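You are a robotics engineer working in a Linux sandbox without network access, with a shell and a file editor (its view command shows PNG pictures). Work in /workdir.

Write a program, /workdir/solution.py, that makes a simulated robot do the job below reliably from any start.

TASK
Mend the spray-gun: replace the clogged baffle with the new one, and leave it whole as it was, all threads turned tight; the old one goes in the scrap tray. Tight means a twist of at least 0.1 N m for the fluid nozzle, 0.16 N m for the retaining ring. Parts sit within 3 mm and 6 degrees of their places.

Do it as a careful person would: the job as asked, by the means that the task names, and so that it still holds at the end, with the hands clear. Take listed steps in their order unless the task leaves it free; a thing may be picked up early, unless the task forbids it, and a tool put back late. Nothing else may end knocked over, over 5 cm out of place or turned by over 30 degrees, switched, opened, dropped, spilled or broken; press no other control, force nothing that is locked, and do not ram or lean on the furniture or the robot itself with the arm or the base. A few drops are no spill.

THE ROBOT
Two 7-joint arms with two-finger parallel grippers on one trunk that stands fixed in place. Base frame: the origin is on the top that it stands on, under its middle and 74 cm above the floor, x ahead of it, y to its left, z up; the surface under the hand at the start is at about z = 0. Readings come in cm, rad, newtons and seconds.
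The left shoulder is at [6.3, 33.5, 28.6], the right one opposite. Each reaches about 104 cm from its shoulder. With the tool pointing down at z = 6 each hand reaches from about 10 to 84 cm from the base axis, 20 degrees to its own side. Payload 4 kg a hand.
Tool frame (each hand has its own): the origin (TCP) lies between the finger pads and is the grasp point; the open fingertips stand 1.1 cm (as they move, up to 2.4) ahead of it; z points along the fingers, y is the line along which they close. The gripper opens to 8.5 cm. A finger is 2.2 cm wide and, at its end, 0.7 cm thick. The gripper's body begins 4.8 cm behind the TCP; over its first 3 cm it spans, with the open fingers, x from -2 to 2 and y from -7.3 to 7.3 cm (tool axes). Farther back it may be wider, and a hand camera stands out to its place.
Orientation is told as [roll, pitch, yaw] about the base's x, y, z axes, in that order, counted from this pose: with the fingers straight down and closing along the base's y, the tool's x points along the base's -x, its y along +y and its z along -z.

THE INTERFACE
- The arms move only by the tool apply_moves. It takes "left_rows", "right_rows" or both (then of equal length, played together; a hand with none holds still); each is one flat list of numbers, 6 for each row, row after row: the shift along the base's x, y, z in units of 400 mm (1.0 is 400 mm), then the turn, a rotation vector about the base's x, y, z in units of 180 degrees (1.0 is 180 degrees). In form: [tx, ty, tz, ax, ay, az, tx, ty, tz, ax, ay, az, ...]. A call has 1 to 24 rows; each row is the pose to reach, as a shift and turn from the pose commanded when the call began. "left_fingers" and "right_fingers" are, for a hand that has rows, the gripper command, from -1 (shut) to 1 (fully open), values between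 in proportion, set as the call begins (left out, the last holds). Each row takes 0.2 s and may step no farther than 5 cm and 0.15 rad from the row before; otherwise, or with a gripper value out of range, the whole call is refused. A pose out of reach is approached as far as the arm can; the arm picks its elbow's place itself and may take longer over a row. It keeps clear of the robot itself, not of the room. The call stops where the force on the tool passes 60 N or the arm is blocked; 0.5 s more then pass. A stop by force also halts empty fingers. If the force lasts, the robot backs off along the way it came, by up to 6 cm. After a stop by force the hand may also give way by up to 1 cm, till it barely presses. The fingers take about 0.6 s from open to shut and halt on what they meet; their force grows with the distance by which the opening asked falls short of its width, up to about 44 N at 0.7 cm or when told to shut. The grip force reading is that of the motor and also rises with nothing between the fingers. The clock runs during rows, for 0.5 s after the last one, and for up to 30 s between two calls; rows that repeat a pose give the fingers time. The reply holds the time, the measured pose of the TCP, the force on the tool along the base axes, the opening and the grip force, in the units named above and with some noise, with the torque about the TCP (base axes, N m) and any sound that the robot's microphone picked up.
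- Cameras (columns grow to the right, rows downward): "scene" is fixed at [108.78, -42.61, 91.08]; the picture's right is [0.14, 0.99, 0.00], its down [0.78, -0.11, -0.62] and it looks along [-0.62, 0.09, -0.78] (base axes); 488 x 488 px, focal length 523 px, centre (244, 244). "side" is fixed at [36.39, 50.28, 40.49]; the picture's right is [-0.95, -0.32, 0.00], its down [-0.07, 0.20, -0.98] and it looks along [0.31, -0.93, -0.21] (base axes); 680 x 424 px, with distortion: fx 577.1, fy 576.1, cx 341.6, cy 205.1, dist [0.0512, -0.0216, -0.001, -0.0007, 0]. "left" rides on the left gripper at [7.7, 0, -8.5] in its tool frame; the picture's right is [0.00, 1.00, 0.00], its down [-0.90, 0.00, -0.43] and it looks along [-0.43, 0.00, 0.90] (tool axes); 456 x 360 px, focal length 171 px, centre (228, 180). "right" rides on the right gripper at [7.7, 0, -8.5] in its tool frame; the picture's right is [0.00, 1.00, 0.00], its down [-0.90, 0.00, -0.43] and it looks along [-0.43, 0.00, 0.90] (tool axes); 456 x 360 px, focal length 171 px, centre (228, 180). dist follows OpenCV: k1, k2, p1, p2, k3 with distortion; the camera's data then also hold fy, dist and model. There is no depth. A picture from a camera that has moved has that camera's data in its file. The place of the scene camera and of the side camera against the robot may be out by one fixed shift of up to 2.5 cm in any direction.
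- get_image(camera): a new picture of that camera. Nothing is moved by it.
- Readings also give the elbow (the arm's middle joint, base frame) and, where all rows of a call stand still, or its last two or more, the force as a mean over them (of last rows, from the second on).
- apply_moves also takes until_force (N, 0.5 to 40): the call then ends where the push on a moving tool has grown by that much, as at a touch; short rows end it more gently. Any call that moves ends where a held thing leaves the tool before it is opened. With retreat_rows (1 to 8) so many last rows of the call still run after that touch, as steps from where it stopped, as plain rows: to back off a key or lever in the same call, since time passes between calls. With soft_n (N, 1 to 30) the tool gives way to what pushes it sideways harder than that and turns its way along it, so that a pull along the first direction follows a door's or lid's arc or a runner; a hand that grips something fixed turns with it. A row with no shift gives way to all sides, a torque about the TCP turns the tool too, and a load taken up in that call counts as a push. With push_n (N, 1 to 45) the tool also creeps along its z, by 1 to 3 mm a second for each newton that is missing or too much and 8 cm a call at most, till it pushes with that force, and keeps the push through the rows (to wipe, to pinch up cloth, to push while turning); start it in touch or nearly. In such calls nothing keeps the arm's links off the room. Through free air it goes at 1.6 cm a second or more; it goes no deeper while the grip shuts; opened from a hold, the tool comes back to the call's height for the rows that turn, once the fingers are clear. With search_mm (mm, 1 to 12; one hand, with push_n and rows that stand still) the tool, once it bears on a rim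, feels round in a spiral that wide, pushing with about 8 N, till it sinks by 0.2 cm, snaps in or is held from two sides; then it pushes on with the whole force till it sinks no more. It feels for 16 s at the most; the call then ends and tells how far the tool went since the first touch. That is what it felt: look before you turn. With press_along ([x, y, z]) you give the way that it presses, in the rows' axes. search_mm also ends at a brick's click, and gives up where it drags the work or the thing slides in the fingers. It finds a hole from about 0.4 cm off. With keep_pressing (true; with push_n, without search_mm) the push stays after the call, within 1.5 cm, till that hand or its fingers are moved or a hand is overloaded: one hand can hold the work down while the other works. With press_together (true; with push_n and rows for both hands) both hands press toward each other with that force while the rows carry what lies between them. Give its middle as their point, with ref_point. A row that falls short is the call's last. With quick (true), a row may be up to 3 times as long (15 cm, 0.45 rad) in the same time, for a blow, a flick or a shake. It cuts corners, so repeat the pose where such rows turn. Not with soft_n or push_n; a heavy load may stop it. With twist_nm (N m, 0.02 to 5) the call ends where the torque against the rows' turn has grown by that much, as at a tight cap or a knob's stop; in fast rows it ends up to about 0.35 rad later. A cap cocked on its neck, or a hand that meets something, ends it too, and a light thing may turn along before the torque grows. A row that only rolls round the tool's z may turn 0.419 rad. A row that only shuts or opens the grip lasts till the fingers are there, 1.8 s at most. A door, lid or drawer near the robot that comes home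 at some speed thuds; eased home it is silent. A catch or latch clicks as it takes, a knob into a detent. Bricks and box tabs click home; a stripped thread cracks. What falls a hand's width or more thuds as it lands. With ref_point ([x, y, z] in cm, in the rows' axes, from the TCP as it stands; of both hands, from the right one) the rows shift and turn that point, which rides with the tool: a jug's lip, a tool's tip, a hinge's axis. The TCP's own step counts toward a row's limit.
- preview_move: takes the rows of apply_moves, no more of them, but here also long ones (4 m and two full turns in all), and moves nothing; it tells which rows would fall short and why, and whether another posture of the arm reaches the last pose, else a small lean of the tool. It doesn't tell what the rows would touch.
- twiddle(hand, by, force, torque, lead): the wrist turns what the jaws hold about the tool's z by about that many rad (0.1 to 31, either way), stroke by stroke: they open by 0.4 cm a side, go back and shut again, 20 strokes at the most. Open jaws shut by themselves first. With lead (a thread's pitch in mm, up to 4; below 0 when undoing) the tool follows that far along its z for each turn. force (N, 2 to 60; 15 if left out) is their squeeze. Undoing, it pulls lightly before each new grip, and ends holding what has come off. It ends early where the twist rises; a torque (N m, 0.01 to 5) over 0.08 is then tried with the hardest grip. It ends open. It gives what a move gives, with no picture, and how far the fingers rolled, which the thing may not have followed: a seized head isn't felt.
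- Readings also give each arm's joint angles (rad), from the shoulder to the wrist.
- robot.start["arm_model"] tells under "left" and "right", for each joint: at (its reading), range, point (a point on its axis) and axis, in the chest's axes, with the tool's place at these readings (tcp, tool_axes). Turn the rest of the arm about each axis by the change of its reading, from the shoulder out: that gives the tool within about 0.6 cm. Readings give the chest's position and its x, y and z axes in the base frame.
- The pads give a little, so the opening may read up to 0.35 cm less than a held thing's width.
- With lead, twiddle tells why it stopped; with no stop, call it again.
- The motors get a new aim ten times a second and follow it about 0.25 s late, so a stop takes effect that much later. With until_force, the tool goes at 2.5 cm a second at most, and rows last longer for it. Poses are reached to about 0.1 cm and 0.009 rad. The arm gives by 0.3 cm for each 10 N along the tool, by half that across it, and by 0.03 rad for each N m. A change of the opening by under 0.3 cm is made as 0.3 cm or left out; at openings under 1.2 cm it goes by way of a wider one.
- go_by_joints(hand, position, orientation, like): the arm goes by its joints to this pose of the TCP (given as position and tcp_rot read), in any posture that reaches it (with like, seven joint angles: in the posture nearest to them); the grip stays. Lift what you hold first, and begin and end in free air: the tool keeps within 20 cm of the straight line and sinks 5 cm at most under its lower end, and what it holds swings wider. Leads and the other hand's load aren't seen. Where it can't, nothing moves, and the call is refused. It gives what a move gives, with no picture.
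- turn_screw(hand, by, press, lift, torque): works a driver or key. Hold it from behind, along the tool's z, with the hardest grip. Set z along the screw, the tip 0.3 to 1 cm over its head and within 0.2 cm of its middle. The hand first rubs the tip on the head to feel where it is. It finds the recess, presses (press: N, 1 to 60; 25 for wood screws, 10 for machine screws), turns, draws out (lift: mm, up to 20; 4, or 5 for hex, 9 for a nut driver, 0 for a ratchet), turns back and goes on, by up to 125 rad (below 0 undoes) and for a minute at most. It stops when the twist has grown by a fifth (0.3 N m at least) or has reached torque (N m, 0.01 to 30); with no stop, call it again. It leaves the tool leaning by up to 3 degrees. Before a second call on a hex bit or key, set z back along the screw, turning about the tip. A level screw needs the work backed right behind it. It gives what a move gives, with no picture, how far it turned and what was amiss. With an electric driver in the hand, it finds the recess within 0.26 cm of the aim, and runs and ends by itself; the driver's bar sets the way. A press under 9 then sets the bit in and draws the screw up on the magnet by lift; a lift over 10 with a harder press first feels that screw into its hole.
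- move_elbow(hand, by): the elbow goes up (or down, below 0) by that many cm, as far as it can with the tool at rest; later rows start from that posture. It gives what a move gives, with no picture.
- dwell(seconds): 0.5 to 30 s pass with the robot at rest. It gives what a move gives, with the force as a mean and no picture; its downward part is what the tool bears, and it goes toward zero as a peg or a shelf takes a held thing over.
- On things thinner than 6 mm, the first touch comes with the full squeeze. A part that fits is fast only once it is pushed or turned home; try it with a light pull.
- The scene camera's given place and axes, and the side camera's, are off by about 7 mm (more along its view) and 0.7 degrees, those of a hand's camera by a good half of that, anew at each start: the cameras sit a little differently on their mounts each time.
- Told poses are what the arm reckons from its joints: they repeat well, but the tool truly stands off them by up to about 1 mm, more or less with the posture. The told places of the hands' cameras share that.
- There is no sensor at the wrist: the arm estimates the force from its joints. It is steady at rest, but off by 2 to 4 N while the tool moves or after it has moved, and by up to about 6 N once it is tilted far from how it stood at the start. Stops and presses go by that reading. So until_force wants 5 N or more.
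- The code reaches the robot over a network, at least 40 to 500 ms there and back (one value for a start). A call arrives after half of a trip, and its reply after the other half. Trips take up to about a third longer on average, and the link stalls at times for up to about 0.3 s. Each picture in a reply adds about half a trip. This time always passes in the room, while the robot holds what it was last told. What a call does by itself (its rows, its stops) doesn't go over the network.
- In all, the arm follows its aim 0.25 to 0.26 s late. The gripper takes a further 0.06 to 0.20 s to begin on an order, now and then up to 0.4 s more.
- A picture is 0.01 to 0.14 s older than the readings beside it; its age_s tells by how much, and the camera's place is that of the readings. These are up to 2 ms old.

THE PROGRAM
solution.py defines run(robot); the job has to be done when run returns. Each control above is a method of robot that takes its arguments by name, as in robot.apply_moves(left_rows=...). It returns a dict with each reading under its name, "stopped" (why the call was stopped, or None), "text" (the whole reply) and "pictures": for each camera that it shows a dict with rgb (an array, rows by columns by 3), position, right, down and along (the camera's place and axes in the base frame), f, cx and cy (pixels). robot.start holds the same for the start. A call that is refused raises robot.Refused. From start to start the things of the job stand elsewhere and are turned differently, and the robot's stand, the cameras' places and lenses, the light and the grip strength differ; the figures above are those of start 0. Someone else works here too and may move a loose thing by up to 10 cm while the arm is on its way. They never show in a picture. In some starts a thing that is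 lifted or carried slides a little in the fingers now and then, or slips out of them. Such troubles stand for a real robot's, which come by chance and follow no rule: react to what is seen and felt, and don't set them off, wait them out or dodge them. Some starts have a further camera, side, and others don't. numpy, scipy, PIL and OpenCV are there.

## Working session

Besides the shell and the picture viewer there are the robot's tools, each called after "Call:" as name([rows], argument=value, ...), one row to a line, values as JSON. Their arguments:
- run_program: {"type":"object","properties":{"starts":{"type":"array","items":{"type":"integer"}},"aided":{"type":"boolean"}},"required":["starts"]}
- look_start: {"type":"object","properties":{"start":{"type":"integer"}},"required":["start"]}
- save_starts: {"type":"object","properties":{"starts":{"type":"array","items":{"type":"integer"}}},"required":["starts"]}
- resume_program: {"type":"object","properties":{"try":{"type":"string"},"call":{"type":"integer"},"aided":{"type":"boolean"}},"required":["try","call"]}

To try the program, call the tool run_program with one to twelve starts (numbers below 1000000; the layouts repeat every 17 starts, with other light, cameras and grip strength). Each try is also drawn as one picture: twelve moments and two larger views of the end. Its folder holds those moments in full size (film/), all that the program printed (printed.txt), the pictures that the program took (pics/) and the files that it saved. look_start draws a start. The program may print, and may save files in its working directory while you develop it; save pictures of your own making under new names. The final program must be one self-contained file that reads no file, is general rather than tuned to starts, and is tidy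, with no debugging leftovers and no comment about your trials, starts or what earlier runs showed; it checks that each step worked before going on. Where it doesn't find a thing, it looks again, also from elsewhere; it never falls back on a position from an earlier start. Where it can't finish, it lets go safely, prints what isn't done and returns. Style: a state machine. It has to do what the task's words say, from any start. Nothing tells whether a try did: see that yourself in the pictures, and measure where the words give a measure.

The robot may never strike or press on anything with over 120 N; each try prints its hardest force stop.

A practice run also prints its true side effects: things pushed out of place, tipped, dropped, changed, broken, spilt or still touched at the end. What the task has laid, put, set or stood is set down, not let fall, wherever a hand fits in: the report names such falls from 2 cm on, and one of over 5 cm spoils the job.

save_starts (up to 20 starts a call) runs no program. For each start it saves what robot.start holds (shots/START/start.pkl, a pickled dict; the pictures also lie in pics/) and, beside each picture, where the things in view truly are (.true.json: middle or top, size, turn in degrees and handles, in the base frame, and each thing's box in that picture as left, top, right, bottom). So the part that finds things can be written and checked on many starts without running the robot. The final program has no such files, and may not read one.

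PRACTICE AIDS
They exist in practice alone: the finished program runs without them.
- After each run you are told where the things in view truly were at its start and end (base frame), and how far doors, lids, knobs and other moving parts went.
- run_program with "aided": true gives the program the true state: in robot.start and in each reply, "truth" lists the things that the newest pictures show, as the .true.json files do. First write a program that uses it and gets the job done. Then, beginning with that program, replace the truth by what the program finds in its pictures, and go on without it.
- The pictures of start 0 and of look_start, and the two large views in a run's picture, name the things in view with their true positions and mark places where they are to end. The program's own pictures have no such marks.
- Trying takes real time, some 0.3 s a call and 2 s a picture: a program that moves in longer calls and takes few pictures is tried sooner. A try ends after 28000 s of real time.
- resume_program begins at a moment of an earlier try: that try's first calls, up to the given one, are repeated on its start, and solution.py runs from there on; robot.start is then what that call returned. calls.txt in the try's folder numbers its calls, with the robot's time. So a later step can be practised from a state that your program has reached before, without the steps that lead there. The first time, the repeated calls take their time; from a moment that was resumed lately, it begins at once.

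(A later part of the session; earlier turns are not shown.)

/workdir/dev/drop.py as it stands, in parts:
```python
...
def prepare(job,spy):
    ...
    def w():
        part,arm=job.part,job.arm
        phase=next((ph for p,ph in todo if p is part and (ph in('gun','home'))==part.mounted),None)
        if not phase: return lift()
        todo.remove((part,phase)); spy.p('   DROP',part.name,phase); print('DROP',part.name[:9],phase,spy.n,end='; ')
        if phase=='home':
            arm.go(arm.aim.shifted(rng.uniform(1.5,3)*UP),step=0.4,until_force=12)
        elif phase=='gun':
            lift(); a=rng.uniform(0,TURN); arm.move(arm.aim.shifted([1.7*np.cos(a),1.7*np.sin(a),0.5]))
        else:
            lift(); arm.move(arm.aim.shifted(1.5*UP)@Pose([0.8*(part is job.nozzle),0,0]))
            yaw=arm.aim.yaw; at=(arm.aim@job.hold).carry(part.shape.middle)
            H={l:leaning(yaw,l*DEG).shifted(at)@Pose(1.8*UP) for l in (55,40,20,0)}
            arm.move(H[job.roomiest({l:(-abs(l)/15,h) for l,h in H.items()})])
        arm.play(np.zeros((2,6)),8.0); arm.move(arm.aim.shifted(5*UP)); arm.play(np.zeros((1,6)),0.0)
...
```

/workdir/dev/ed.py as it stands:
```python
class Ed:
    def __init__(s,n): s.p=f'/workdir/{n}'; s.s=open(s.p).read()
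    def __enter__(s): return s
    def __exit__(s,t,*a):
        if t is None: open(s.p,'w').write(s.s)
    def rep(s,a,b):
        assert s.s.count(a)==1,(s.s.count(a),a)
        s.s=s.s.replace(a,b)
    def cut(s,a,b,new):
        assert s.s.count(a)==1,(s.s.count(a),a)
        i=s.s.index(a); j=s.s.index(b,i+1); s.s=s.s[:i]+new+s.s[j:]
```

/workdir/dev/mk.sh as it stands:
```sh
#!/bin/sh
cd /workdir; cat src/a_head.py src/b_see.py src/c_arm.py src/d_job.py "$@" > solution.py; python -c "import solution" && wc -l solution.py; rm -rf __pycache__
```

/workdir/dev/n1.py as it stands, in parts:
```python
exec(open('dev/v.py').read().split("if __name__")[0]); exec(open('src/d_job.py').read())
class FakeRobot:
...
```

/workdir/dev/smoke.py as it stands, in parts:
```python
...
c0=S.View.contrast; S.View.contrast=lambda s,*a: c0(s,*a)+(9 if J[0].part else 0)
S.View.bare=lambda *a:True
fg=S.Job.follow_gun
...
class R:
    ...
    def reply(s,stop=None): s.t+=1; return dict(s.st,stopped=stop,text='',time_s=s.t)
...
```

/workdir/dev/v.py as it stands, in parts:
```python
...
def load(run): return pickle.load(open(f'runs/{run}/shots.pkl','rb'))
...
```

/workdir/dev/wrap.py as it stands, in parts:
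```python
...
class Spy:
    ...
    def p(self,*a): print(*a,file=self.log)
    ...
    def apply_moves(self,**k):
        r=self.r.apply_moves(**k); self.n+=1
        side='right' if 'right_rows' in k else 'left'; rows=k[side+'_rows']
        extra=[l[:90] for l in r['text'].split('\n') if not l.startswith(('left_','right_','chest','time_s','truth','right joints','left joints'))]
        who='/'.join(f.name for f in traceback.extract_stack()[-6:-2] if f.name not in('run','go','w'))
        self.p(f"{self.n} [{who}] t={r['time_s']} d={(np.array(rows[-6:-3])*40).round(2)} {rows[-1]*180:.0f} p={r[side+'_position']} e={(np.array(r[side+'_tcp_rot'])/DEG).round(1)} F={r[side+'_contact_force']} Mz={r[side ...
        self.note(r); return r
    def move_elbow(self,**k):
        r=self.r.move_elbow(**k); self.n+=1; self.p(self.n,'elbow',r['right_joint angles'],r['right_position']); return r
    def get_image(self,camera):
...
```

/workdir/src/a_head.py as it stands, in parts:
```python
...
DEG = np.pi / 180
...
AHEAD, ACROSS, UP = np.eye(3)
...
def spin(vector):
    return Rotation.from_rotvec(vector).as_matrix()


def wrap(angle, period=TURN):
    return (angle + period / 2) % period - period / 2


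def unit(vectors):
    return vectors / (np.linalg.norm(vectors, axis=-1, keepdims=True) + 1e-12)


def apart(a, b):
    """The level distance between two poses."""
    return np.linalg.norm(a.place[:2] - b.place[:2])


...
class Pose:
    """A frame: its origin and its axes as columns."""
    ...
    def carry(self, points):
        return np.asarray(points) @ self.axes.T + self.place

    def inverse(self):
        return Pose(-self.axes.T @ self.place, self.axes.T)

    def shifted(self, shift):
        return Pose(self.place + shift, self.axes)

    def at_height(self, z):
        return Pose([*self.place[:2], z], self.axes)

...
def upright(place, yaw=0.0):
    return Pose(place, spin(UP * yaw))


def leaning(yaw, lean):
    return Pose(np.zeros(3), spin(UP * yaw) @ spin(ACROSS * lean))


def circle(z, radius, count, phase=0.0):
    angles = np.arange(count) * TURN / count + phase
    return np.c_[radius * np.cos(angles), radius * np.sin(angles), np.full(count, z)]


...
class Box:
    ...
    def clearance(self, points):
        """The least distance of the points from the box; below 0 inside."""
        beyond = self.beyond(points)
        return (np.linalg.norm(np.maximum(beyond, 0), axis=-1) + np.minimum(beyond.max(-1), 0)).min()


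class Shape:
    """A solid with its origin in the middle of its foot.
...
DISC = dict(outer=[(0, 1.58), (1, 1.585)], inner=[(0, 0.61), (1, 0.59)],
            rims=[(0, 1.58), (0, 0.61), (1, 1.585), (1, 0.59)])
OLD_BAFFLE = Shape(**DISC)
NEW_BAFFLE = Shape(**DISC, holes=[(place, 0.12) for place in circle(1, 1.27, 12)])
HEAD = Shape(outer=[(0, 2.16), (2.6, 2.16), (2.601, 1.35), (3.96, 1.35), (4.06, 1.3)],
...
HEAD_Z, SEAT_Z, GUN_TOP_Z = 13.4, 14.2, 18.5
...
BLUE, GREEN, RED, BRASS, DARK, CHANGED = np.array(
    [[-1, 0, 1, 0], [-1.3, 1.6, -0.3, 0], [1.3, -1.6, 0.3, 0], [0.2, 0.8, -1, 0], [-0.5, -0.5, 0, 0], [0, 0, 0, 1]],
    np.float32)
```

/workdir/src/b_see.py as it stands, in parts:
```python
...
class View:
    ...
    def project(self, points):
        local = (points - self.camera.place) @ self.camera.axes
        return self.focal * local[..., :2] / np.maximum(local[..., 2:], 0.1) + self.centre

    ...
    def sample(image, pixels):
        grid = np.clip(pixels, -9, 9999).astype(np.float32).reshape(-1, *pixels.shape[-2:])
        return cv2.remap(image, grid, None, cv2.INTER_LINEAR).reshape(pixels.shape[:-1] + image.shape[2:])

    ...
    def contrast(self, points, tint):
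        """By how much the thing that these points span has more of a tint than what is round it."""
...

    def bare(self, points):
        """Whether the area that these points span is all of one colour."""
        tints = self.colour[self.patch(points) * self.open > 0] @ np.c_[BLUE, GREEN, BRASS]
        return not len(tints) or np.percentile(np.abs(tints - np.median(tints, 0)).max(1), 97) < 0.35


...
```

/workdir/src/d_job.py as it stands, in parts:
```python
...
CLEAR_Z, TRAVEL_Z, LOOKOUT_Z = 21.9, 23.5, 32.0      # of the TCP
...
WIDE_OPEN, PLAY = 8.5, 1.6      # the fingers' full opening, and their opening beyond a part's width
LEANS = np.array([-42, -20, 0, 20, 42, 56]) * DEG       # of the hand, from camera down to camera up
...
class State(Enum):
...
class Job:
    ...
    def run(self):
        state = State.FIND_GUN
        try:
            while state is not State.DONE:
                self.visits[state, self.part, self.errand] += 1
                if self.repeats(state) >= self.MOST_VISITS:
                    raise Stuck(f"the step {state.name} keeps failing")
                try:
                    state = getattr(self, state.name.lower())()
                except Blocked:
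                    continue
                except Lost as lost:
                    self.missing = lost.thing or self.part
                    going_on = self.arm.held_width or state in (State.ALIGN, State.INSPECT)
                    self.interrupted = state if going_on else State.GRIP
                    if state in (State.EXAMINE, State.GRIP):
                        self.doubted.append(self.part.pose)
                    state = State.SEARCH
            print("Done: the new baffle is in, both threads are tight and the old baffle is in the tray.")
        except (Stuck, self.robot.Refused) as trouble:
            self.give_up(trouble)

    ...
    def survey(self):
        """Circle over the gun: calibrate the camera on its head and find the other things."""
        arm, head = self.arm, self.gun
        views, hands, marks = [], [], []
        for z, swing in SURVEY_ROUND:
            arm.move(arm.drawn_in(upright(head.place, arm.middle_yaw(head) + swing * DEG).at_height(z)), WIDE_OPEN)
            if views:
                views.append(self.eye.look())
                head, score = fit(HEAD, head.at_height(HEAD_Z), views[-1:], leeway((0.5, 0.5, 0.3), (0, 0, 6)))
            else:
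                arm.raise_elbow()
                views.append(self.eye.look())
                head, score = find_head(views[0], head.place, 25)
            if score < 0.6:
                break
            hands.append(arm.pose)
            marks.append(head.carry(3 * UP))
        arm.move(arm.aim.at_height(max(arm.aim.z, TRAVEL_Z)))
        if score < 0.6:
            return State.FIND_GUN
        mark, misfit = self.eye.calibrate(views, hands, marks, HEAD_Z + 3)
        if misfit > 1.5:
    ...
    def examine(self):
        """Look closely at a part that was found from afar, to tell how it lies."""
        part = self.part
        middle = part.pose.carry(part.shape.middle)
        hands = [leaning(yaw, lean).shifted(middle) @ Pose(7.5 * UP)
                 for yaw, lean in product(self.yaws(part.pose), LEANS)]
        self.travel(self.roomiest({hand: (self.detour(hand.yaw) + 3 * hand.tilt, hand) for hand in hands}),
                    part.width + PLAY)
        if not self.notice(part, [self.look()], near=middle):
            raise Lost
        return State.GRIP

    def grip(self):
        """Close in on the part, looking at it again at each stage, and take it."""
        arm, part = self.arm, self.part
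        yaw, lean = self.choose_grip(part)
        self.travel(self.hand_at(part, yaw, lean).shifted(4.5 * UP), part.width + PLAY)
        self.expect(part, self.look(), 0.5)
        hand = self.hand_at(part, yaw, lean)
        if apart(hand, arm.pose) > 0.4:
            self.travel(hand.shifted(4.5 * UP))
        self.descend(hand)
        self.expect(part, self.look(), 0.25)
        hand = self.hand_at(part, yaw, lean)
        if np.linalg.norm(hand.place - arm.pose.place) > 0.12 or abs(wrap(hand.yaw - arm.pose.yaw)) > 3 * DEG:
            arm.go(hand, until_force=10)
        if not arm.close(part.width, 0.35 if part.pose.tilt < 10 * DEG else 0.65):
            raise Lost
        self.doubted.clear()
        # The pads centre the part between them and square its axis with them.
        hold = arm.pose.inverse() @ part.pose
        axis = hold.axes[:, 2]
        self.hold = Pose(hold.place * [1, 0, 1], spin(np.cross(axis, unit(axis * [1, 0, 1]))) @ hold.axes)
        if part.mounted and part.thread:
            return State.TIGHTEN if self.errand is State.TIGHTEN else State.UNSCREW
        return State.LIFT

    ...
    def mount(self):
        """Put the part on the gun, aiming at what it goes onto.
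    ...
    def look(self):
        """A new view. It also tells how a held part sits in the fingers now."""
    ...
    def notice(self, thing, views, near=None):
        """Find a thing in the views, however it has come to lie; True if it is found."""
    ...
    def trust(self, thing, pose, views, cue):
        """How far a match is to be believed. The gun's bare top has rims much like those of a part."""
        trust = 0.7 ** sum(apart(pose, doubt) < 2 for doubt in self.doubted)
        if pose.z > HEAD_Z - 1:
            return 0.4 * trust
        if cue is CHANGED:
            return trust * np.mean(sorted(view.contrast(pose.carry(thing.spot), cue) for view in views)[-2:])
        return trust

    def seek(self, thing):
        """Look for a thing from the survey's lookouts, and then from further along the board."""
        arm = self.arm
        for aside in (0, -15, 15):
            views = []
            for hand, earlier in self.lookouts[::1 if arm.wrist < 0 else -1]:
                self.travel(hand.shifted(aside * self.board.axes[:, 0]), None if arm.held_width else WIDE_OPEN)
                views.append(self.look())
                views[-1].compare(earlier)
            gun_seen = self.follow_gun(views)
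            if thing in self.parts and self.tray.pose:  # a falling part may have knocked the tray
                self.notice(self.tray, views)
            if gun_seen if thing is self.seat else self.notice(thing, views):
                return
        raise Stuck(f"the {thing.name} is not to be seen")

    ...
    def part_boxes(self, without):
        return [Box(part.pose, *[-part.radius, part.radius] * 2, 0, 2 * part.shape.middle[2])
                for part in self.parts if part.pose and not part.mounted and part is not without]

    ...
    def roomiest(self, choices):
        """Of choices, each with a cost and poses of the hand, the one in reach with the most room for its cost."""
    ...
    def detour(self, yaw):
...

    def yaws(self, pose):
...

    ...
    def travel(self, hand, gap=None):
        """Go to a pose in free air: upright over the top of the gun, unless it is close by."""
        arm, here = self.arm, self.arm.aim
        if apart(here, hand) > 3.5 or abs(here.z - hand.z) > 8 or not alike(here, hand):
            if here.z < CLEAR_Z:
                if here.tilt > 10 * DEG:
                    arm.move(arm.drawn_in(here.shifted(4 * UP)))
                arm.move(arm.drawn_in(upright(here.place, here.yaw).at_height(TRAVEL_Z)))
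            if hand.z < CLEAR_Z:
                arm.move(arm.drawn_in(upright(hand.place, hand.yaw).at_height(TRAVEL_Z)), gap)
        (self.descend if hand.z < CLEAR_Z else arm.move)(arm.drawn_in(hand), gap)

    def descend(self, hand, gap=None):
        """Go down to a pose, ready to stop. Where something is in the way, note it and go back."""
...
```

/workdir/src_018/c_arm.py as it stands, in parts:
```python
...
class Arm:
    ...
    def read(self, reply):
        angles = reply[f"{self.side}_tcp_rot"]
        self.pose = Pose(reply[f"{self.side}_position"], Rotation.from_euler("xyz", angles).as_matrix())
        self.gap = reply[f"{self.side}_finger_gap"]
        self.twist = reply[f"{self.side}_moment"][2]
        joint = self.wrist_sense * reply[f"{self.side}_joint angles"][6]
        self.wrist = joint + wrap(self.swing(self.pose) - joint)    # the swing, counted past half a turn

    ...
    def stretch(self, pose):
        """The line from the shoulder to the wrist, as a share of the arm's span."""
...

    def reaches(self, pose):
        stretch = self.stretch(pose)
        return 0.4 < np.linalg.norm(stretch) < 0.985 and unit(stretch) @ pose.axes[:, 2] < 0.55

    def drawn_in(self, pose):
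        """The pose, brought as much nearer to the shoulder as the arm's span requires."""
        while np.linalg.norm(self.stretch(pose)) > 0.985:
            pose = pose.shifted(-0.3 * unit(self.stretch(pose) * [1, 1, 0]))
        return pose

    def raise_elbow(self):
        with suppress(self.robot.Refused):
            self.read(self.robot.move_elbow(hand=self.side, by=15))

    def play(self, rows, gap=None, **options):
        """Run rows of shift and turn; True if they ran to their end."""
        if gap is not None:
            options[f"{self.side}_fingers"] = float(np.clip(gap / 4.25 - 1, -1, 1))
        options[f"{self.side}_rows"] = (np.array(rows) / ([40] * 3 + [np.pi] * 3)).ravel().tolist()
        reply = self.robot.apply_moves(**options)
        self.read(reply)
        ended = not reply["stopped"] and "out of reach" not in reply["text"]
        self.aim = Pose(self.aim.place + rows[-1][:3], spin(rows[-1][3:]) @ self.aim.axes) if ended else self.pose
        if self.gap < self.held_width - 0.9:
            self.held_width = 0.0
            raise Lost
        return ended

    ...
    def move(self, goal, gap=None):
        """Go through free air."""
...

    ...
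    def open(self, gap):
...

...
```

View /workdir/view/a.png

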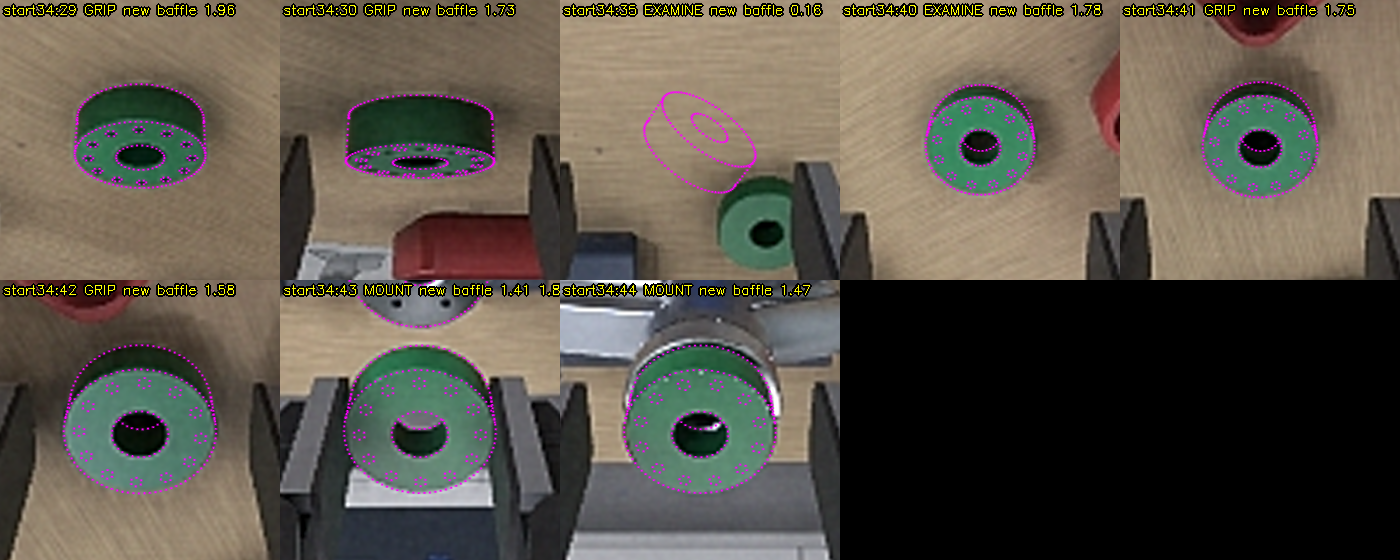

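```bash
cd /workdir && cat > /tmp/e6.py <<'EOF'
exec(open('/workdir/dev/ed.py').read())
with Ed('src/b_see.py') as e:
    e.rep('''    def bare(self, points):''','''    def ripple(self, points, count):
        """How strongly it gets dark and light again, count times, along a closed line of points."""
        darkness = self.sample(self.colour @ DARK, self.project(points))
        return abs(np.fft.rfft(darkness)[count]) / len(points)

    def bare(self, points):''')
with Ed('src/c_arm.py') as e:
    e.rep('''        self.twist = reply[f"{self.side}_moment"][2]
''','''        self.twist = reply[f"{self.side}_moment"][2]
        self.elbow = reply[f"{self.side}_elbow"] - self.shoulder
''')
    e.cut('''    def reaches(self, pose):''','''    def drawn_in(''','''    def reaches(self, pose):
        """Whether the arm gets there with its upper arm raised and its wrist not bent too far."""
        line, length = unit(self.stretch(pose)), np.linalg.norm(self.stretch(pose))
        return (0.4 < length < 0.985 and np.arcsin(line[2]) + np.arccos(length) > 14 * DEG
                and line @ pose.axes[:, 2] < 0.55)

''')
    e.cut('''    def raise_elbow(self):''','''    def play(''','''    def raise_elbow(self):
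        """Bring the elbow back up if it has swung aside, so that the arm stays clear of what stands by."""
        bent, upward = unit(np.cross(self.stretch(self.pose), [self.elbow, UP]))
        if bent @ upward < np.cos(18 * DEG):
            with suppress(self.robot.Refused):
                self.read(self.robot.move_elbow(hand=self.side, by=15))

''')
with Ed('src/d_job.py') as e:
    e.rep('''                    state = State.SEARCH
''','''                    state = State.GRIP if state is State.LIFT and self.part.mounted else State.SEARCH
''')
    e.rep('''            if views:
                views.append(self.eye.look())
                head, score''','''            arm.raise_elbow()
            views.append(self.eye.look())
            if hands:
                head, score''')
    e.rep('''                arm.raise_elbow()
                views.append(self.eye.look())
''','')
    e.cut('''        """Look closely at a part that was found from afar''','''    def grip(self):''','''        """Look closely at a part that was found from afar, aslant at one end, to tell how it lies."""
        part, choices = self.part, {}
        middle = part.pose.carry(part.shape.middle)
        for yaw, lean in product(self.yaws(part.pose), LEANS):
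            hand = leaning(yaw, lean).shifted(middle) @ Pose(7.5 * UP)
            end_on = abs(unit(hand.carry(self.eye.mount.place) - middle) @ part.pose.axes[:, 2])
            choices[hand] = self.detour(yaw) + 3 * abs(lean) + 8 * abs(end_on - 0.8), hand
        self.travel(self.roomiest(choices), part.width + PLAY)
        view = self.look()
        if not self.notice(part, [view], near=middle):
            raise Lost
        if part is self.new:    # its air holes show on its top alone
            top_in_sight = part.pose.inverse().carry(view.camera.place)[2] > 0
            face = circle(1.0 * top_in_sight, AIR_HOLE_CIRCLE, 6 * AIR_HOLES)
            if top_in_sight != (view.ripple(part.pose.carry(face), AIR_HOLES) > 0.015):
                part.pose = part.pose @ Pose(UP, spin(np.pi * AHEAD))
        return State.GRIP

''')
    e.rep('''        if cue is CHANGED:
            return trust''','''        if any(box.clearance(pose.carry(thing.shape.middle)) < 0.3 for box in self.part_boxes(thing)):
            trust *= 0.2 if thing in self.parts else 1
        if cue is CHANGED:
            return trust''')
    e.rep('''                arm.move(arm.drawn_in(upright(here.place, here.yaw).at_height(TRAVEL_Z)))
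            if hand.z < CLEAR_Z:
                arm.move(arm.drawn_in(upright(hand.place, hand.yaw).at_height(TRAVEL_Z)), gap)
''','''                arm.move(arm.drawn_in(upright(here.place, here.yaw).at_height(TRAVEL_Z)))
            arm.raise_elbow()
            if hand.z < CLEAR_Z:
                arm.move(arm.drawn_in(upright(hand.place, hand.yaw).at_height(TRAVEL_Z)), gap)
                arm.raise_elbow()
''')
    e.rep('''        (self.descend if hand.z < CLEAR_Z else arm.move)(arm.drawn_in(hand), gap)
''','''        (self.descend if hand.z < CLEAR_Z else arm.move)(arm.drawn_in(hand), gap)
        arm.raise_elbow()
''')
with Ed('src/a_head.py') as e:
    e.rep("NEW_BAFFLE = Shape(**DISC, holes=[(place, 0.12) for place in circle(1, 1.27, 12)])","NEW_BAFFLE = Shape(**DISC, holes=[(place, 0.12) for place in circle(1, AIR_HOLE_CIRCLE, AIR_HOLES)])")
    e.rep("OLD_BAFFLE = Shape","AIR_HOLES, AIR_HOLE_CIRCLE = 12, 1.27\nOLD_BAFFLE = Shape")
with Ed('dev/wrap.py') as e:
    e.rep('''q7={r[side+'_joint angles'][6]}",*extra)''','''sw={self.sw(r)} q7={r[side+'_joint angles'][6]}",*extra)''')
    e.rep("self.p(self.n,'elbow',r['right_joint angles'],r['right_position'])","self.p(self.n,'elbow',f'sw={self.sw(r)}',r['right_position'],r['time_s'],r['text'].split('\\n')[-1][:80] if 'leant' in r['text'] else '')")
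    e.rep("    def move_elbow(","""    def sw(self,r):
        a=self.job.eyes['right'].arm; h=Pose(r['right_position'],Rotation.from_euler('xyz',r['right_tcp_rot']).as_matrix())
        l=unit(a.stretch(h)); e=r['right_elbow']-a.shoulder; n=unit(np.cross(l,UP))
        return round(np.arctan2(e@n,e@np.cross(n,l))/DEG)
    def move_elbow(""")
    e.rep("'right joints','left joints'))]","'right joints','left joints','hardest'))]")
EOF
python /tmp/e6.py; cat > dev/b2.py <<'EOF'
exec(open('dev/v.py').read().split("if __name__")[0])
R=[]
for f in sorted(glob.glob('runs/01[6-9]_start*/shots.pkl')+glob.glob('runs/02*/shots.pkl')):
    for s in load(f.split('/')[1]):
        F=[q for q in s['fits'] if q[0] and 'BAFFLE' in q[0]]
        if s['tag'].startswith(('GRIP new','EXAMINE new')) and F and max(q[3] for q in F)>0.9:
            q=max(F,key=lambda q:q[3]); p=Pose(q[1],q[2]); v=view(s); c=p.inverse().carry(v.camera.place)
            if np.linalg.norm(c)>15: R.append((s['truth']['new baffle']['tilt'],round(float(abs(unit(c)[2])),1),round(float(v.ripple(p.carry(circle(1.0*(c[2]>0),1.27,72)),12)),3)))
from itertools import groupby
for k,g in groupby(sorted(R),lambda r:r[:2]): print(k,[r[2] for r in g])
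EOF
python dev/b2.py
```

```text
(0, 0.5) [0.023, 0.027, 0.046, 0.05]
(0, 0.9) [0.02, 0.024, 0.025, 0.028, 0.034, 0.038, 0.038, 0.04, 0.04, 0.041, 0.043, 0.043, 0.046, 0.047, 0.047, 0.047, 0.05, 0.05, 0.053, 0.054, 0.055, 0.055, 0.055, 0.056, 0.057, 0.058, 0.062, 0.063, 0.064, 0.067, 0.072, 0.073, 0.075, 0.076, 0.077]
(90, 0.1) [0.004]
(90, 0.3) [0.003]
(180, 0.9) [0.001, 0.001]
```

```bash
cd /workdir && cat > /tmp/e7.py <<'EOF'
exec(open('/workdir/dev/ed.py').read())
with Ed('src/d_job.py') as e:
    e.rep("AIR_HOLES) > 0.015)","AIR_HOLES) > 0.008)")
    e.cut('''        """How far a match is to be believed.''','''    def seek(''','''        """How far a match is to be believed: the gun's bare top and other parts have rims that mislead."""
        trust = 0.7 ** sum(apart(pose, doubt) < 2 for doubt in self.doubted)
        if pose.z > HEAD_Z - 1:
            return 0.4 * trust
        if cue is not CHANGED:
            return trust
        if any(box.clearance(pose.carry(thing.shape.middle)) < 0.3 for box in self.part_boxes(thing)):
            return 0.1 * trust
        return trust * np.mean(sorted(view.contrast(pose.carry(thing.spot), cue) for view in views)[-2:])

''')
with Ed('dev/drop.py') as e:
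    e.rep("            arm.move(H[job.roomiest({l:(-abs(l)/15,h) for l,h in H.items()})])","            with suppress(Stuck): arm.move(H[job.roomiest({l:(-abs(l)/15,h) for l,h in H.items()})])")
EOF
python /tmp/e7.py; dev/mk.sh;  (timeout 550 python dev/smoke.py > /tmp/a.txt 2>&1 & timeout 550 python dev/smoke.py drop > /tmp/b.txt 2>&1; wait); tail -n 5 /tmp/a.txt /tmp/b.txt; cat > dev/c1.py <<'EOF'
CASES=[(k,'side') for k in('ring','cap','new','new','ring')]+[('nozzle','board'),('old','gun')]+[(k,'home') for k in('cap','nozzle','ring')]; COUNT=3
EOF
dev/mk.sh dev/wrap.py dev/drop.py dev/c1.py
```

```text
1346 solution.py
==> /tmp/a.txt <==
Done: the new baffle is in, both threads are tight and the old baffle is in the tray.

==> /tmp/b.txt <==
Not done: the step GRIP keeps failing. Left to do or to check: mount the new baffle, mount the fluid nozzle, tighten the fluid nozzle, mount the air cap, mount the retaining ring, align the air cap, tighten the retaining ring.
1487 solution.py
```

```bash
cd /workdir && sed -i 's/^S.View.bare=lambda \*a:True/S.View.bare=S.View.ripple=lambda *a:True/' dev/smoke.py && dev/mk.sh && timeout 550 python dev/smoke.py drop | tail -n 3; dev/mk.sh dev/wrap.py dev/drop.py dev/c1.py
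```

```text
1346 solution.py
Done: the new baffle is in, both threads are tight and the old baffle is in the tray.
1487 solution.py
```

Call:
run_program(starts=[29,31,32,34,38,39,40,41,44,45], aided=true)

```text
start 29: the program ran to its end; ended at 865 s after 387 calls; force stops 0; side effects: none; picture: runs/021_start29/film.png
truly, at the start (base frame, cm): new baffle middle [70.5, -34.3, 1.7], turned 120.0 degrees; air cap middle [54.1, -37.1, 16.8], turned 135.0 degrees; retaining ring middle [54.1, -37.1, 14.7], turned 135.0 degrees; gun scrap top [62.0, -50.3, 1.6], turned 150.0 degrees; leaflet middle [34.7, -60.7, 13.3], turned 127.0 degrees; clamped spray gun middle [51.2, -34.2, 7.7], turned 135.0 degrees; spray gun work board middle [55.5, -33.6, 1.3], turned 135.0 degrees; scrap tray middle [62.0, -50.3, 2.5], turned 150.0 degrees
truly, at the end (base frame, cm): new baffle middle [54.3, -37.0, 14.7], turned 105.0 degrees; air cap middle [54.3, -37.1, 16.8], turned -46.0 degrees; retaining ring middle [54.3, -37.0, 14.7], turned -176.0 degrees; clogged baffle middle [62.2, -50.2, 2.1], turned 150.0 degrees; gun scrap top [62.1, -50.2, 1.6], turned 150.0 degrees; clamped spray gun middle [51.3, -34.1, 7.7], turned 135.0 degrees; spray gun work board middle [55.6, -33.6, 1.3], turned 135.0 degrees; scrap tray middle [62.1, -50.2, 2.5], turned 150.0 degrees; leaflet middle [34.7, -60.7, 13.3], turned 127.0 degrees
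DROP retaining home 44; DROP fluid noz home 112; DROP air cap side 245; Done: the new baffle is in, both threads are tight and the old baffle is in the tray.
fin0 sur4 | uns30 uns56 par59 | par75 | uns90 uns124 res127 | scr144 | mou163 | mou181 | tig194 | sea251 exa265 par280 sea291 exa305 mou314 | mou329 | ali337 | tig345 | ins380 real 1640
{'new baffl': ([54.3, -37.0, 14.7], 105.0, 0), 'fluid noz': ([54.3, -37.0, 15.4], -63.0, 0), 'clogged b': ([62.2, -50.2, 2.1], 150.0, 0)}

start 31: the program ran to its end; ended at 899 s after 395 calls; force stops 0; side effects: none; picture: runs/021_start31/film.png
truly, at the start (base frame, cm): new baffle middle [78.2, -51.2, 1.7], turned 108.0 degrees; air cap middle [57.6, -40.6, 16.8], turned 135.0 degrees; retaining ring middle [57.6, -40.6, 14.7], turned 135.0 degrees; gun scrap top [67.3, -54.7, 1.6], turned -130.0 degrees; leaflet middle [37.2, -58.7, 13.3], turned 131.0 degrees; clamped spray gun middle [54.7, -37.7, 7.7], turned 135.0 degrees; spray gun work board middle [59.1, -37.1, 1.3], turned 135.0 degrees; scrap tray middle [67.3, -54.7, 2.5], turned -130.0 degrees
truly, at the end (base frame, cm): new baffle middle [57.7, -40.7, 14.7], turned 62.0 degrees; air cap middle [57.8, -40.7, 16.8], turned 136.0 degrees; retaining ring middle [57.7, -40.7, 14.7], turned -178.0 degrees; clogged baffle middle [67.6, -54.8, 2.1], turned 95.0 degrees; gun scrap top [67.4, -54.7, 1.6], turned -130.0 degrees; clamped spray gun middle [54.8, -37.8, 7.7], turned 135.0 degrees; spray gun work board middle [59.1, -37.1, 1.3], turned 135.0 degrees; scrap tray middle [67.4, -54.7, 2.5], turned -130.0 degrees; leaflet middle [37.2, -58.7, 13.3], turned 131.0 degrees
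DROP retaining home 44; DROP clogged b gun 130; DROP new baffl side 173; Done: the new baffle is in, both threads are tight and the old baffle is in the tray.
fin0 sur4 | uns30 uns57 par60 | par76 | uns91 res114 | sea135 exa145 scr154 | sea178 exa191 par205 sea213 exa226 mou241 | mou257 | tig270 | mou322 | mou337 | ali345 | tig352 | ins387 real 1572
{'new baffl': ([57.7, -40.7, 14.7], 62.0, 0), 'fluid noz': ([57.7, -40.7, 15.4], 118.0, 0), 'clogged b': ([67.6, -54.8, 2.1], 95.0, 0)}

start 32: the program ran to its end; ended at 997 s after 456 calls; force stops 0; side effects: none; picture: runs/021_start32/film.png
truly, at the start (base frame, cm): new baffle middle [64.9, -31.8, 1.7], turned 54.0 degrees; air cap middle [54.1, -37.1, 16.8], turned 135.0 degrees; retaining ring middle [54.1, -37.1, 14.7], turned 135.0 degrees; gun scrap top [72.1, -47.7, 1.6], turned -73.0 degrees; leaflet middle [32.3, -55.2, 13.3], turned 132.0 degrees; clamped spray gun middle [51.2, -34.2, 7.7], turned 135.0 degrees; spray gun work board middle [55.5, -33.6, 1.3], turned 135.0 degrees
truly, at the end (base frame, cm): new baffle middle [54.2, -37.0, 14.7], turned 78.0 degrees; air cap middle [54.1, -37.0, 16.8], turned 134.0 degrees; retaining ring middle [54.2, -37.0, 14.7], turned 49.0 degrees; clogged baffle middle [72.5, -47.7, 2.1], turned 105.0 degrees; gun scrap top [72.1, -47.7, 1.6], turned -73.0 degrees; clamped spray gun middle [51.3, -34.1, 7.7], turned 135.0 degrees; spray gun work board middle [55.6, -33.5, 1.3], turned 135.0 degrees; scrap tray middle [72.1, -47.7, 2.5], turned -73.0 degrees; leaflet middle [32.3, -55.2, 13.3], turned 132.0 degrees
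DROP new baffl side 136; DROP retaining side 262; DROP retaining side 292; Done: the new baffle is in, both threads are tight and the old baffle is in the tray.
fin0 sur4 | uns30 par45 | par61 | uns78 res101 | scr118 | sea142 exa153 mou163 | mou179 | tig194 | mou248 | sea268 exa280 sea298 exa311 par323 sea331 exa344 par354 par361 par370 sea379 exa392 mou401 | ali408 | tig415 | ins449 real 1854
{'new baffl': ([54.2, -37.0, 14.7], 78.0, 0), 'fluid noz': ([54.2, -37.0, 15.4], 113.0, 0), 'clogged b': ([72.5, -47.7, 2.1], 105.0, 0)}

start 34: the program ran to its end; ended at 813 s after 358 calls; force stops 0; side effects: none; picture: runs/021_start34/film.png
truly, at the start (base frame, cm): new baffle middle [66.9, -32.8, 1.7], turned -32.0 degrees; air cap middle [54.1, -37.1, 16.8], turned 135.0 degrees; retaining ring middle [54.1, -37.1, 14.7], turned 135.0 degrees; gun scrap top [70.3, -51.6, 1.6], turned 164.0 degrees; leaflet middle [41.7, -63.9, 13.3], turned 135.0 degrees
truly, at the end (base frame, cm): new baffle middle [54.1, -37.1, 14.7], turned -11.0 degrees; air cap middle [54.1, -37.2, 16.8], turned 134.0 degrees; retaining ring middle [54.1, -37.2, 14.7], turned -176.0 degrees; clogged baffle middle [70.4, -51.7, 2.1], turned 170.0 degrees; gun scrap top [70.3, -51.6, 1.6], turned 164.0 degrees; clamped spray gun middle [51.2, -34.3, 7.7], turned 135.0 degrees; spray gun work board middle [55.5, -33.6, 1.3], turned 135.0 degrees; scrap tray middle [70.3, -51.6, 2.5], turned 164.0 degrees; leaflet middle [41.7, -63.9, 13.3], turned 135.0 degrees
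DROP retaining home 43; DROP clogged b gun 129; DROP new baffl side 173; Done: the new baffle is in, both threads are tight and the old baffle is in the tray.
fin0 sur4 | uns29 uns56 par59 | par75 | uns90 res113 | sea134 exa143 scr153 | sea179 exa190 mou200 | mou216 | tig229 | mou285 | mou300 | ali308 | tig315 | ins351 real 1524
{'new baffl': ([54.1, -37.1, 14.7], -11.0, 0), 'fluid noz': ([54.1, -37.2, 15.4], 105.0, 0), 'clogged b': ([70.4, -51.7, 2.1], 170.0, 0)}

start 38: the program ran to its end; ended at 906 s after 398 calls; force stops 0; side effects: none; picture: runs/021_start38/film.png
truly, at the start (base frame, cm): new baffle middle [64.4, -45.4, 1.7], turned -156.0 degrees; air cap middle [54.1, -37.1, 16.8], turned 135.0 degrees; retaining ring middle [54.1, -37.1, 14.7], turned 135.0 degrees; gun scrap top [74.1, -51.0, 1.6], turned -143.0 degrees; leaflet middle [36.7, -55.7, 13.3], turned 132.0 degrees; clamped spray gun middle [51.2, -34.2, 7.7], turned 135.0 degrees
truly, at the end (base frame, cm): new baffle middle [54.2, -37.1, 14.7], turned 99.0 degrees; air cap middle [54.3, -37.1, 16.8], turned 136.0 degrees; retaining ring middle [54.3, -37.1, 14.7], turned 122.0 degrees; clogged baffle middle [74.5, -51.3, 2.1], turned -149.0 degrees; gun scrap top [74.2, -51.0, 1.6], turned -143.0 degrees; clamped spray gun middle [51.4, -34.2, 7.7], turned 135.0 degrees; spray gun work board middle [55.6, -33.6, 1.3], turned 135.0 degrees; leaflet middle [36.7, -55.7, 13.3], turned 132.0 degrees; scrap tray middle [74.2, -51.0, 2.5], turned -143.0 degrees
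DROP new baffl side 159; DROP new baffl side 191; DROP fluid noz board 234; Done: the new baffle is in, both threads are tight and the old baffle is in the tray.
fin0 sur4 | uns31 par46 | par62 | uns78 res101 | scr118 | sea137 exa148 sea165 exa177 sea197 exa208 mou219 | sea240 exa250 mou261 | tig274 | mou327 | mou342 | ali350 | tig357 | ins391 real 1701
{'new baffl': ([54.2, -37.1, 14.7], 99.0, 0), 'fluid noz': ([54.3, -37.1, 15.4], 114.0, 0), 'clogged b': ([74.5, -51.3, 2.1], -149.0, 0)}

start 39: the program ran to its end; ended at 1164 s after 518 calls; force stops 0; side effects: none; picture: runs/021_start39/film.png
truly, at the start (base frame, cm): new baffle middle [76.7, -46.5, 1.7], turned -14.0 degrees; air cap middle [57.6, -40.6, 16.8], turned 135.0 degrees; retaining ring middle [57.6, -40.6, 14.7], turned 135.0 degrees; gun scrap top [67.2, -52.4, 1.6], turned 58.0 degrees
truly, at the end (base frame, cm): new baffle middle [57.6, -40.6, 14.7], turned -21.0 degrees; air cap middle [57.7, -40.5, 16.8], turned -46.0 degrees; retaining ring middle [57.7, -40.6, 14.7], turned 33.0 degrees; clogged baffle middle [67.4, -52.5, 2.1], turned 75.0 degrees; gun scrap top [67.2, -52.4, 1.6], turned 58.0 degrees; clamped spray gun middle [54.7, -37.7, 7.7], turned 135.0 degrees; spray gun work board middle [59.1, -37.1, 1.3], turned 135.0 degrees; scrap tray middle [67.2, -52.4, 2.5], turned 58.0 degrees; leaflet middle [41.0, -66.8, 13.3], turned 144.0 degrees
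DROP air cap home 63; DROP new baffl side 151; DROP retaining side 357; Done: the new baffle is in, both threads are tight and the old baffle is in the tray.
fin0 sur4 | uns33 par48 | par73 | uns89 res112 | scr129 | sea157 exa168 mou181 | mou197 | tig211 | mou263 sea264 exa275 par290 sea291 exa301 par313 sea321 exa334 mou343 | sea363 exa378 par392 sea401 exa415 par427 sea436 exa448 mou457 | ali465 | tig472 | ins511 real 2056
{'new baffl': ([57.6, -40.6, 14.7], -21.0, 0), 'fluid noz': ([57.7, -40.6, 15.4], 117.0, 0), 'clogged b': ([67.4, -52.5, 2.1], 75.0, 0)}

start 40: the program ran to its end; ended at 340 s after 141 calls; force stops 0; side effects: none; picture: runs/021_start40/film.png
truly, at the start (base frame, cm): new baffle middle [64.9, -44.5, 1.7], turned 109.0 degrees; air cap middle [54.1, -37.1, 16.8], turned 135.0 degrees; retaining ring middle [54.1, -37.1, 14.7], turned 135.0 degrees; gun scrap top [75.0, -51.1, 1.6], turned -57.0 degrees; leaflet middle [34.6, -54.1, 13.3], turned 130.0 degrees
truly, at the end (base frame, cm): new baffle middle [64.9, -44.4, 1.7], turned 109.0 degrees; air cap middle [53.4, -18.7, 2.9], turned 133.0 degrees; fluid nozzle middle [39.8, -27.5, 3.3], turned 91.0 degrees; retaining ring middle [44.8, -14.5, 2.5], turned 126.0 degrees; clogged baffle middle [52.7, -37.1, 14.7], turned 134.0 degrees; gun scrap top [75.1, -51.1, 1.6], turned -57.0 degrees; clamped spray gun middle [51.3, -34.2, 7.7], turned 135.0 degrees; spray gun work board middle [55.5, -33.6, 1.3], turned 135.0 degrees; leaflet middle [34.6, -54.1, 13.3], turned 130.0 degrees; scrap tray middle [75.1, -51.1, 2.5], turned -57.0 degrees
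DROP clogged b gun 119; Not done: the place of the clogged baffle is out of reach. Left to do or to check: scrap the clogged baffle, mount the new baffle, mount the fluid nozzle, tighten the fluid nozzle, mount the air cap, mount the retaining ring, align the air cap, tighten the retaining ring.
fin0 sur4 | uns33 par48 | par64 | uns80 res103 | sea124 exa134 real 743
{'new baffl': ([64.9, -44.4, 1.7], 109.0, 0), 'fluid noz': ([39.8, -27.5, 3.3], 91.0, 0), 'clogged b': ([52.7, -37.1, 14.7], 134.0, 0)}

start 41: the program ran to its end; ended at 1172 s after 497 calls; force stops 0; side effects: none; picture: runs/021_start41/film.png
truly, at the start (base frame, cm): new baffle middle [72.8, -37.6, 1.7], turned 1.0 degrees; air cap middle [54.1, -37.1, 16.8], turned 135.0 degrees; retaining ring middle [54.1, -37.1, 14.7], turned 135.0 degrees; gun scrap top [66.1, -48.9, 1.6], turned -142.0 degrees; leaflet middle [41.0, -63.2, 13.3], turned 140.0 degrees; clamped spray gun middle [51.2, -34.2, 7.7], turned 135.0 degrees
truly, at the end (base frame, cm): new baffle middle [54.2, -37.1, 14.7], turned -15.0 degrees; air cap middle [54.2, -37.0, 16.8], turned -46.0 degrees; retaining ring middle [54.2, -37.0, 14.7], turned 62.0 degrees; clogged baffle middle [66.3, -48.9, 2.1], turned 45.0 degrees; gun scrap top [66.1, -48.9, 1.6], turned -142.0 degrees; clamped spray gun middle [51.3, -34.1, 7.7], turned 135.0 degrees; spray gun work board middle [55.6, -33.5, 1.3], turned 135.0 degrees; scrap tray middle [66.1, -48.9, 2.5], turned -142.0 degrees; leaflet middle [41.0, -63.2, 13.3], turned 140.0 degrees
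DROP retaining home 45; DROP air cap side 251; DROP retaining side 329; Done: the new baffle is in, both threads are tight and the old baffle is in the tray.
fin0 sur4 | uns31 uns57 par60 | par77 | uns92 res115 | scr132 | mou150 | mou166 | tig178 | sea229 exa241 sea257 exa270 par283 sea292 exa304 mou315 | sea335 exa347 par360 sea368 exa380 par390 par397 par406 sea415 exa429 mou438 | ali446 | tig453 | ins490 real 2036
{'new baffl': ([54.2, -37.1, 14.7], -15.0, 0), 'fluid noz': ([54.2, -37.0, 15.4], 111.0, 0), 'clogged b': ([66.3, -48.9, 2.1], 45.0, 0)}

start 44: the program ran to its end; ended at 1001 s after 397 calls; force stops 0; side effects: none; picture: runs/021_start44/film.png
truly, at the start (base frame, cm): new baffle middle [58.8, -39.2, 1.7], turned 67.0 degrees; air cap middle [50.6, -33.6, 16.8], turned 135.0 degrees; retaining ring middle [50.6, -33.6, 14.7], turned 135.0 degrees; gun scrap top [71.6, -45.2, 1.6], turned -104.0 degrees; clamped spray gun middle [47.7, -30.7, 7.7], turned 135.0 degrees; spray gun work board middle [52.0, -30.0, 1.3], turned 135.0 degrees
truly, at the end (base frame, cm): new baffle middle [50.6, -33.5, 14.7], turned 153.0 degrees; air cap middle [50.6, -33.5, 16.8], turned 135.0 degrees; retaining ring middle [50.6, -33.5, 14.7], turned 152.0 degrees; clogged baffle middle [71.8, -45.3, 2.1], turned 75.0 degrees; gun scrap top [71.7, -45.1, 1.6], turned -104.0 degrees; clamped spray gun middle [47.7, -30.6, 7.7], turned 135.0 degrees; spray gun work board middle [52.0, -30.0, 1.3], turned 135.0 degrees; scrap tray middle [71.7, -45.1, 2.5], turned -104.0 degrees; leaflet middle [38.0, -62.9, 13.3], turned 151.0 degrees
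DROP retaining home 46; DROP new baffl side 153; DROP retaining side 275; Done: the new baffle is in, both threads are tight and the old baffle is in the tray.
fin0 sur4 | uns32 uns59 par62 | par79 | uns95 res118 | scr135 | sea158 exa169 mou179 | mou195 | tig209 | mou260 | sea281 exa293 par308 sea316 exa329 mou339 | ali347 | tig354 | ins390 real 1764
{'new baffl': ([50.6, -33.5, 14.7], 153.0, 0), 'fluid noz': ([50.6, -33.5, 15.4], 121.0, 0), 'clogged b': ([71.8, -45.3, 2.1], 75.0, 0)}

start 45: the program ran to its end; ended at 693 s after 294 calls; force stops 0; side effects: none; picture: runs/021_start45/film.png
truly, at the start (base frame, cm): new baffle middle [74.0, -42.3, 1.7], turned -40.0 degrees; air cap middle [54.1, -37.1, 16.8], turned 135.0 degrees; retaining ring middle [54.1, -37.1, 14.7], turned 135.0 degrees; gun scrap top [67.9, -57.3, 1.6], turned 135.0 degrees; leaflet middle [35.8, -60.2, 13.3], turned 144.0 degrees
truly, at the end (base frame, cm): new baffle middle [54.2, -36.9, 14.7], turned -60.0 degrees; air cap middle [53.3, -18.6, 2.9], turned 135.0 degrees; fluid nozzle middle [43.8, -26.5, 2.0], turned 30.0 degrees; retaining ring middle [44.8, -14.5, 2.5], turned 124.0 degrees; clogged baffle middle [68.0, -57.3, 2.1], turned 135.0 degrees; gun scrap top [67.9, -57.3, 1.6], turned 135.0 degrees; clamped spray gun middle [51.2, -34.2, 7.7], turned 135.0 degrees; spray gun work board middle [55.5, -33.6, 1.3], turned 135.0 degrees; leaflet middle [35.8, -60.2, 13.3], turned 144.0 degrees
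DROP fluid noz home 102; DROP new baffl side 162; DROP fluid noz board 204; Not done: the place of the fluid nozzle is out of reach. Left to do or to check: mount the fluid nozzle, tighten the fluid nozzle, mount the air cap, mount the retaining ring, align the air cap, tighten the retaining ring.
fin0 sur4 | uns32 par47 | par63 | uns80 uns113 uns116 uns122 res128 | scr145 | sea168 exa178 mou188 | sea210 exa220 real 1234
{'new baffl': ([54.2, -36.9, 14.7], -60.0, 0), 'fluid noz': ([43.8, -26.5, 2.0], 30.0, 90), 'clogged b': ([68.0, -57.3, 2.1], 135.0, 0)}
```

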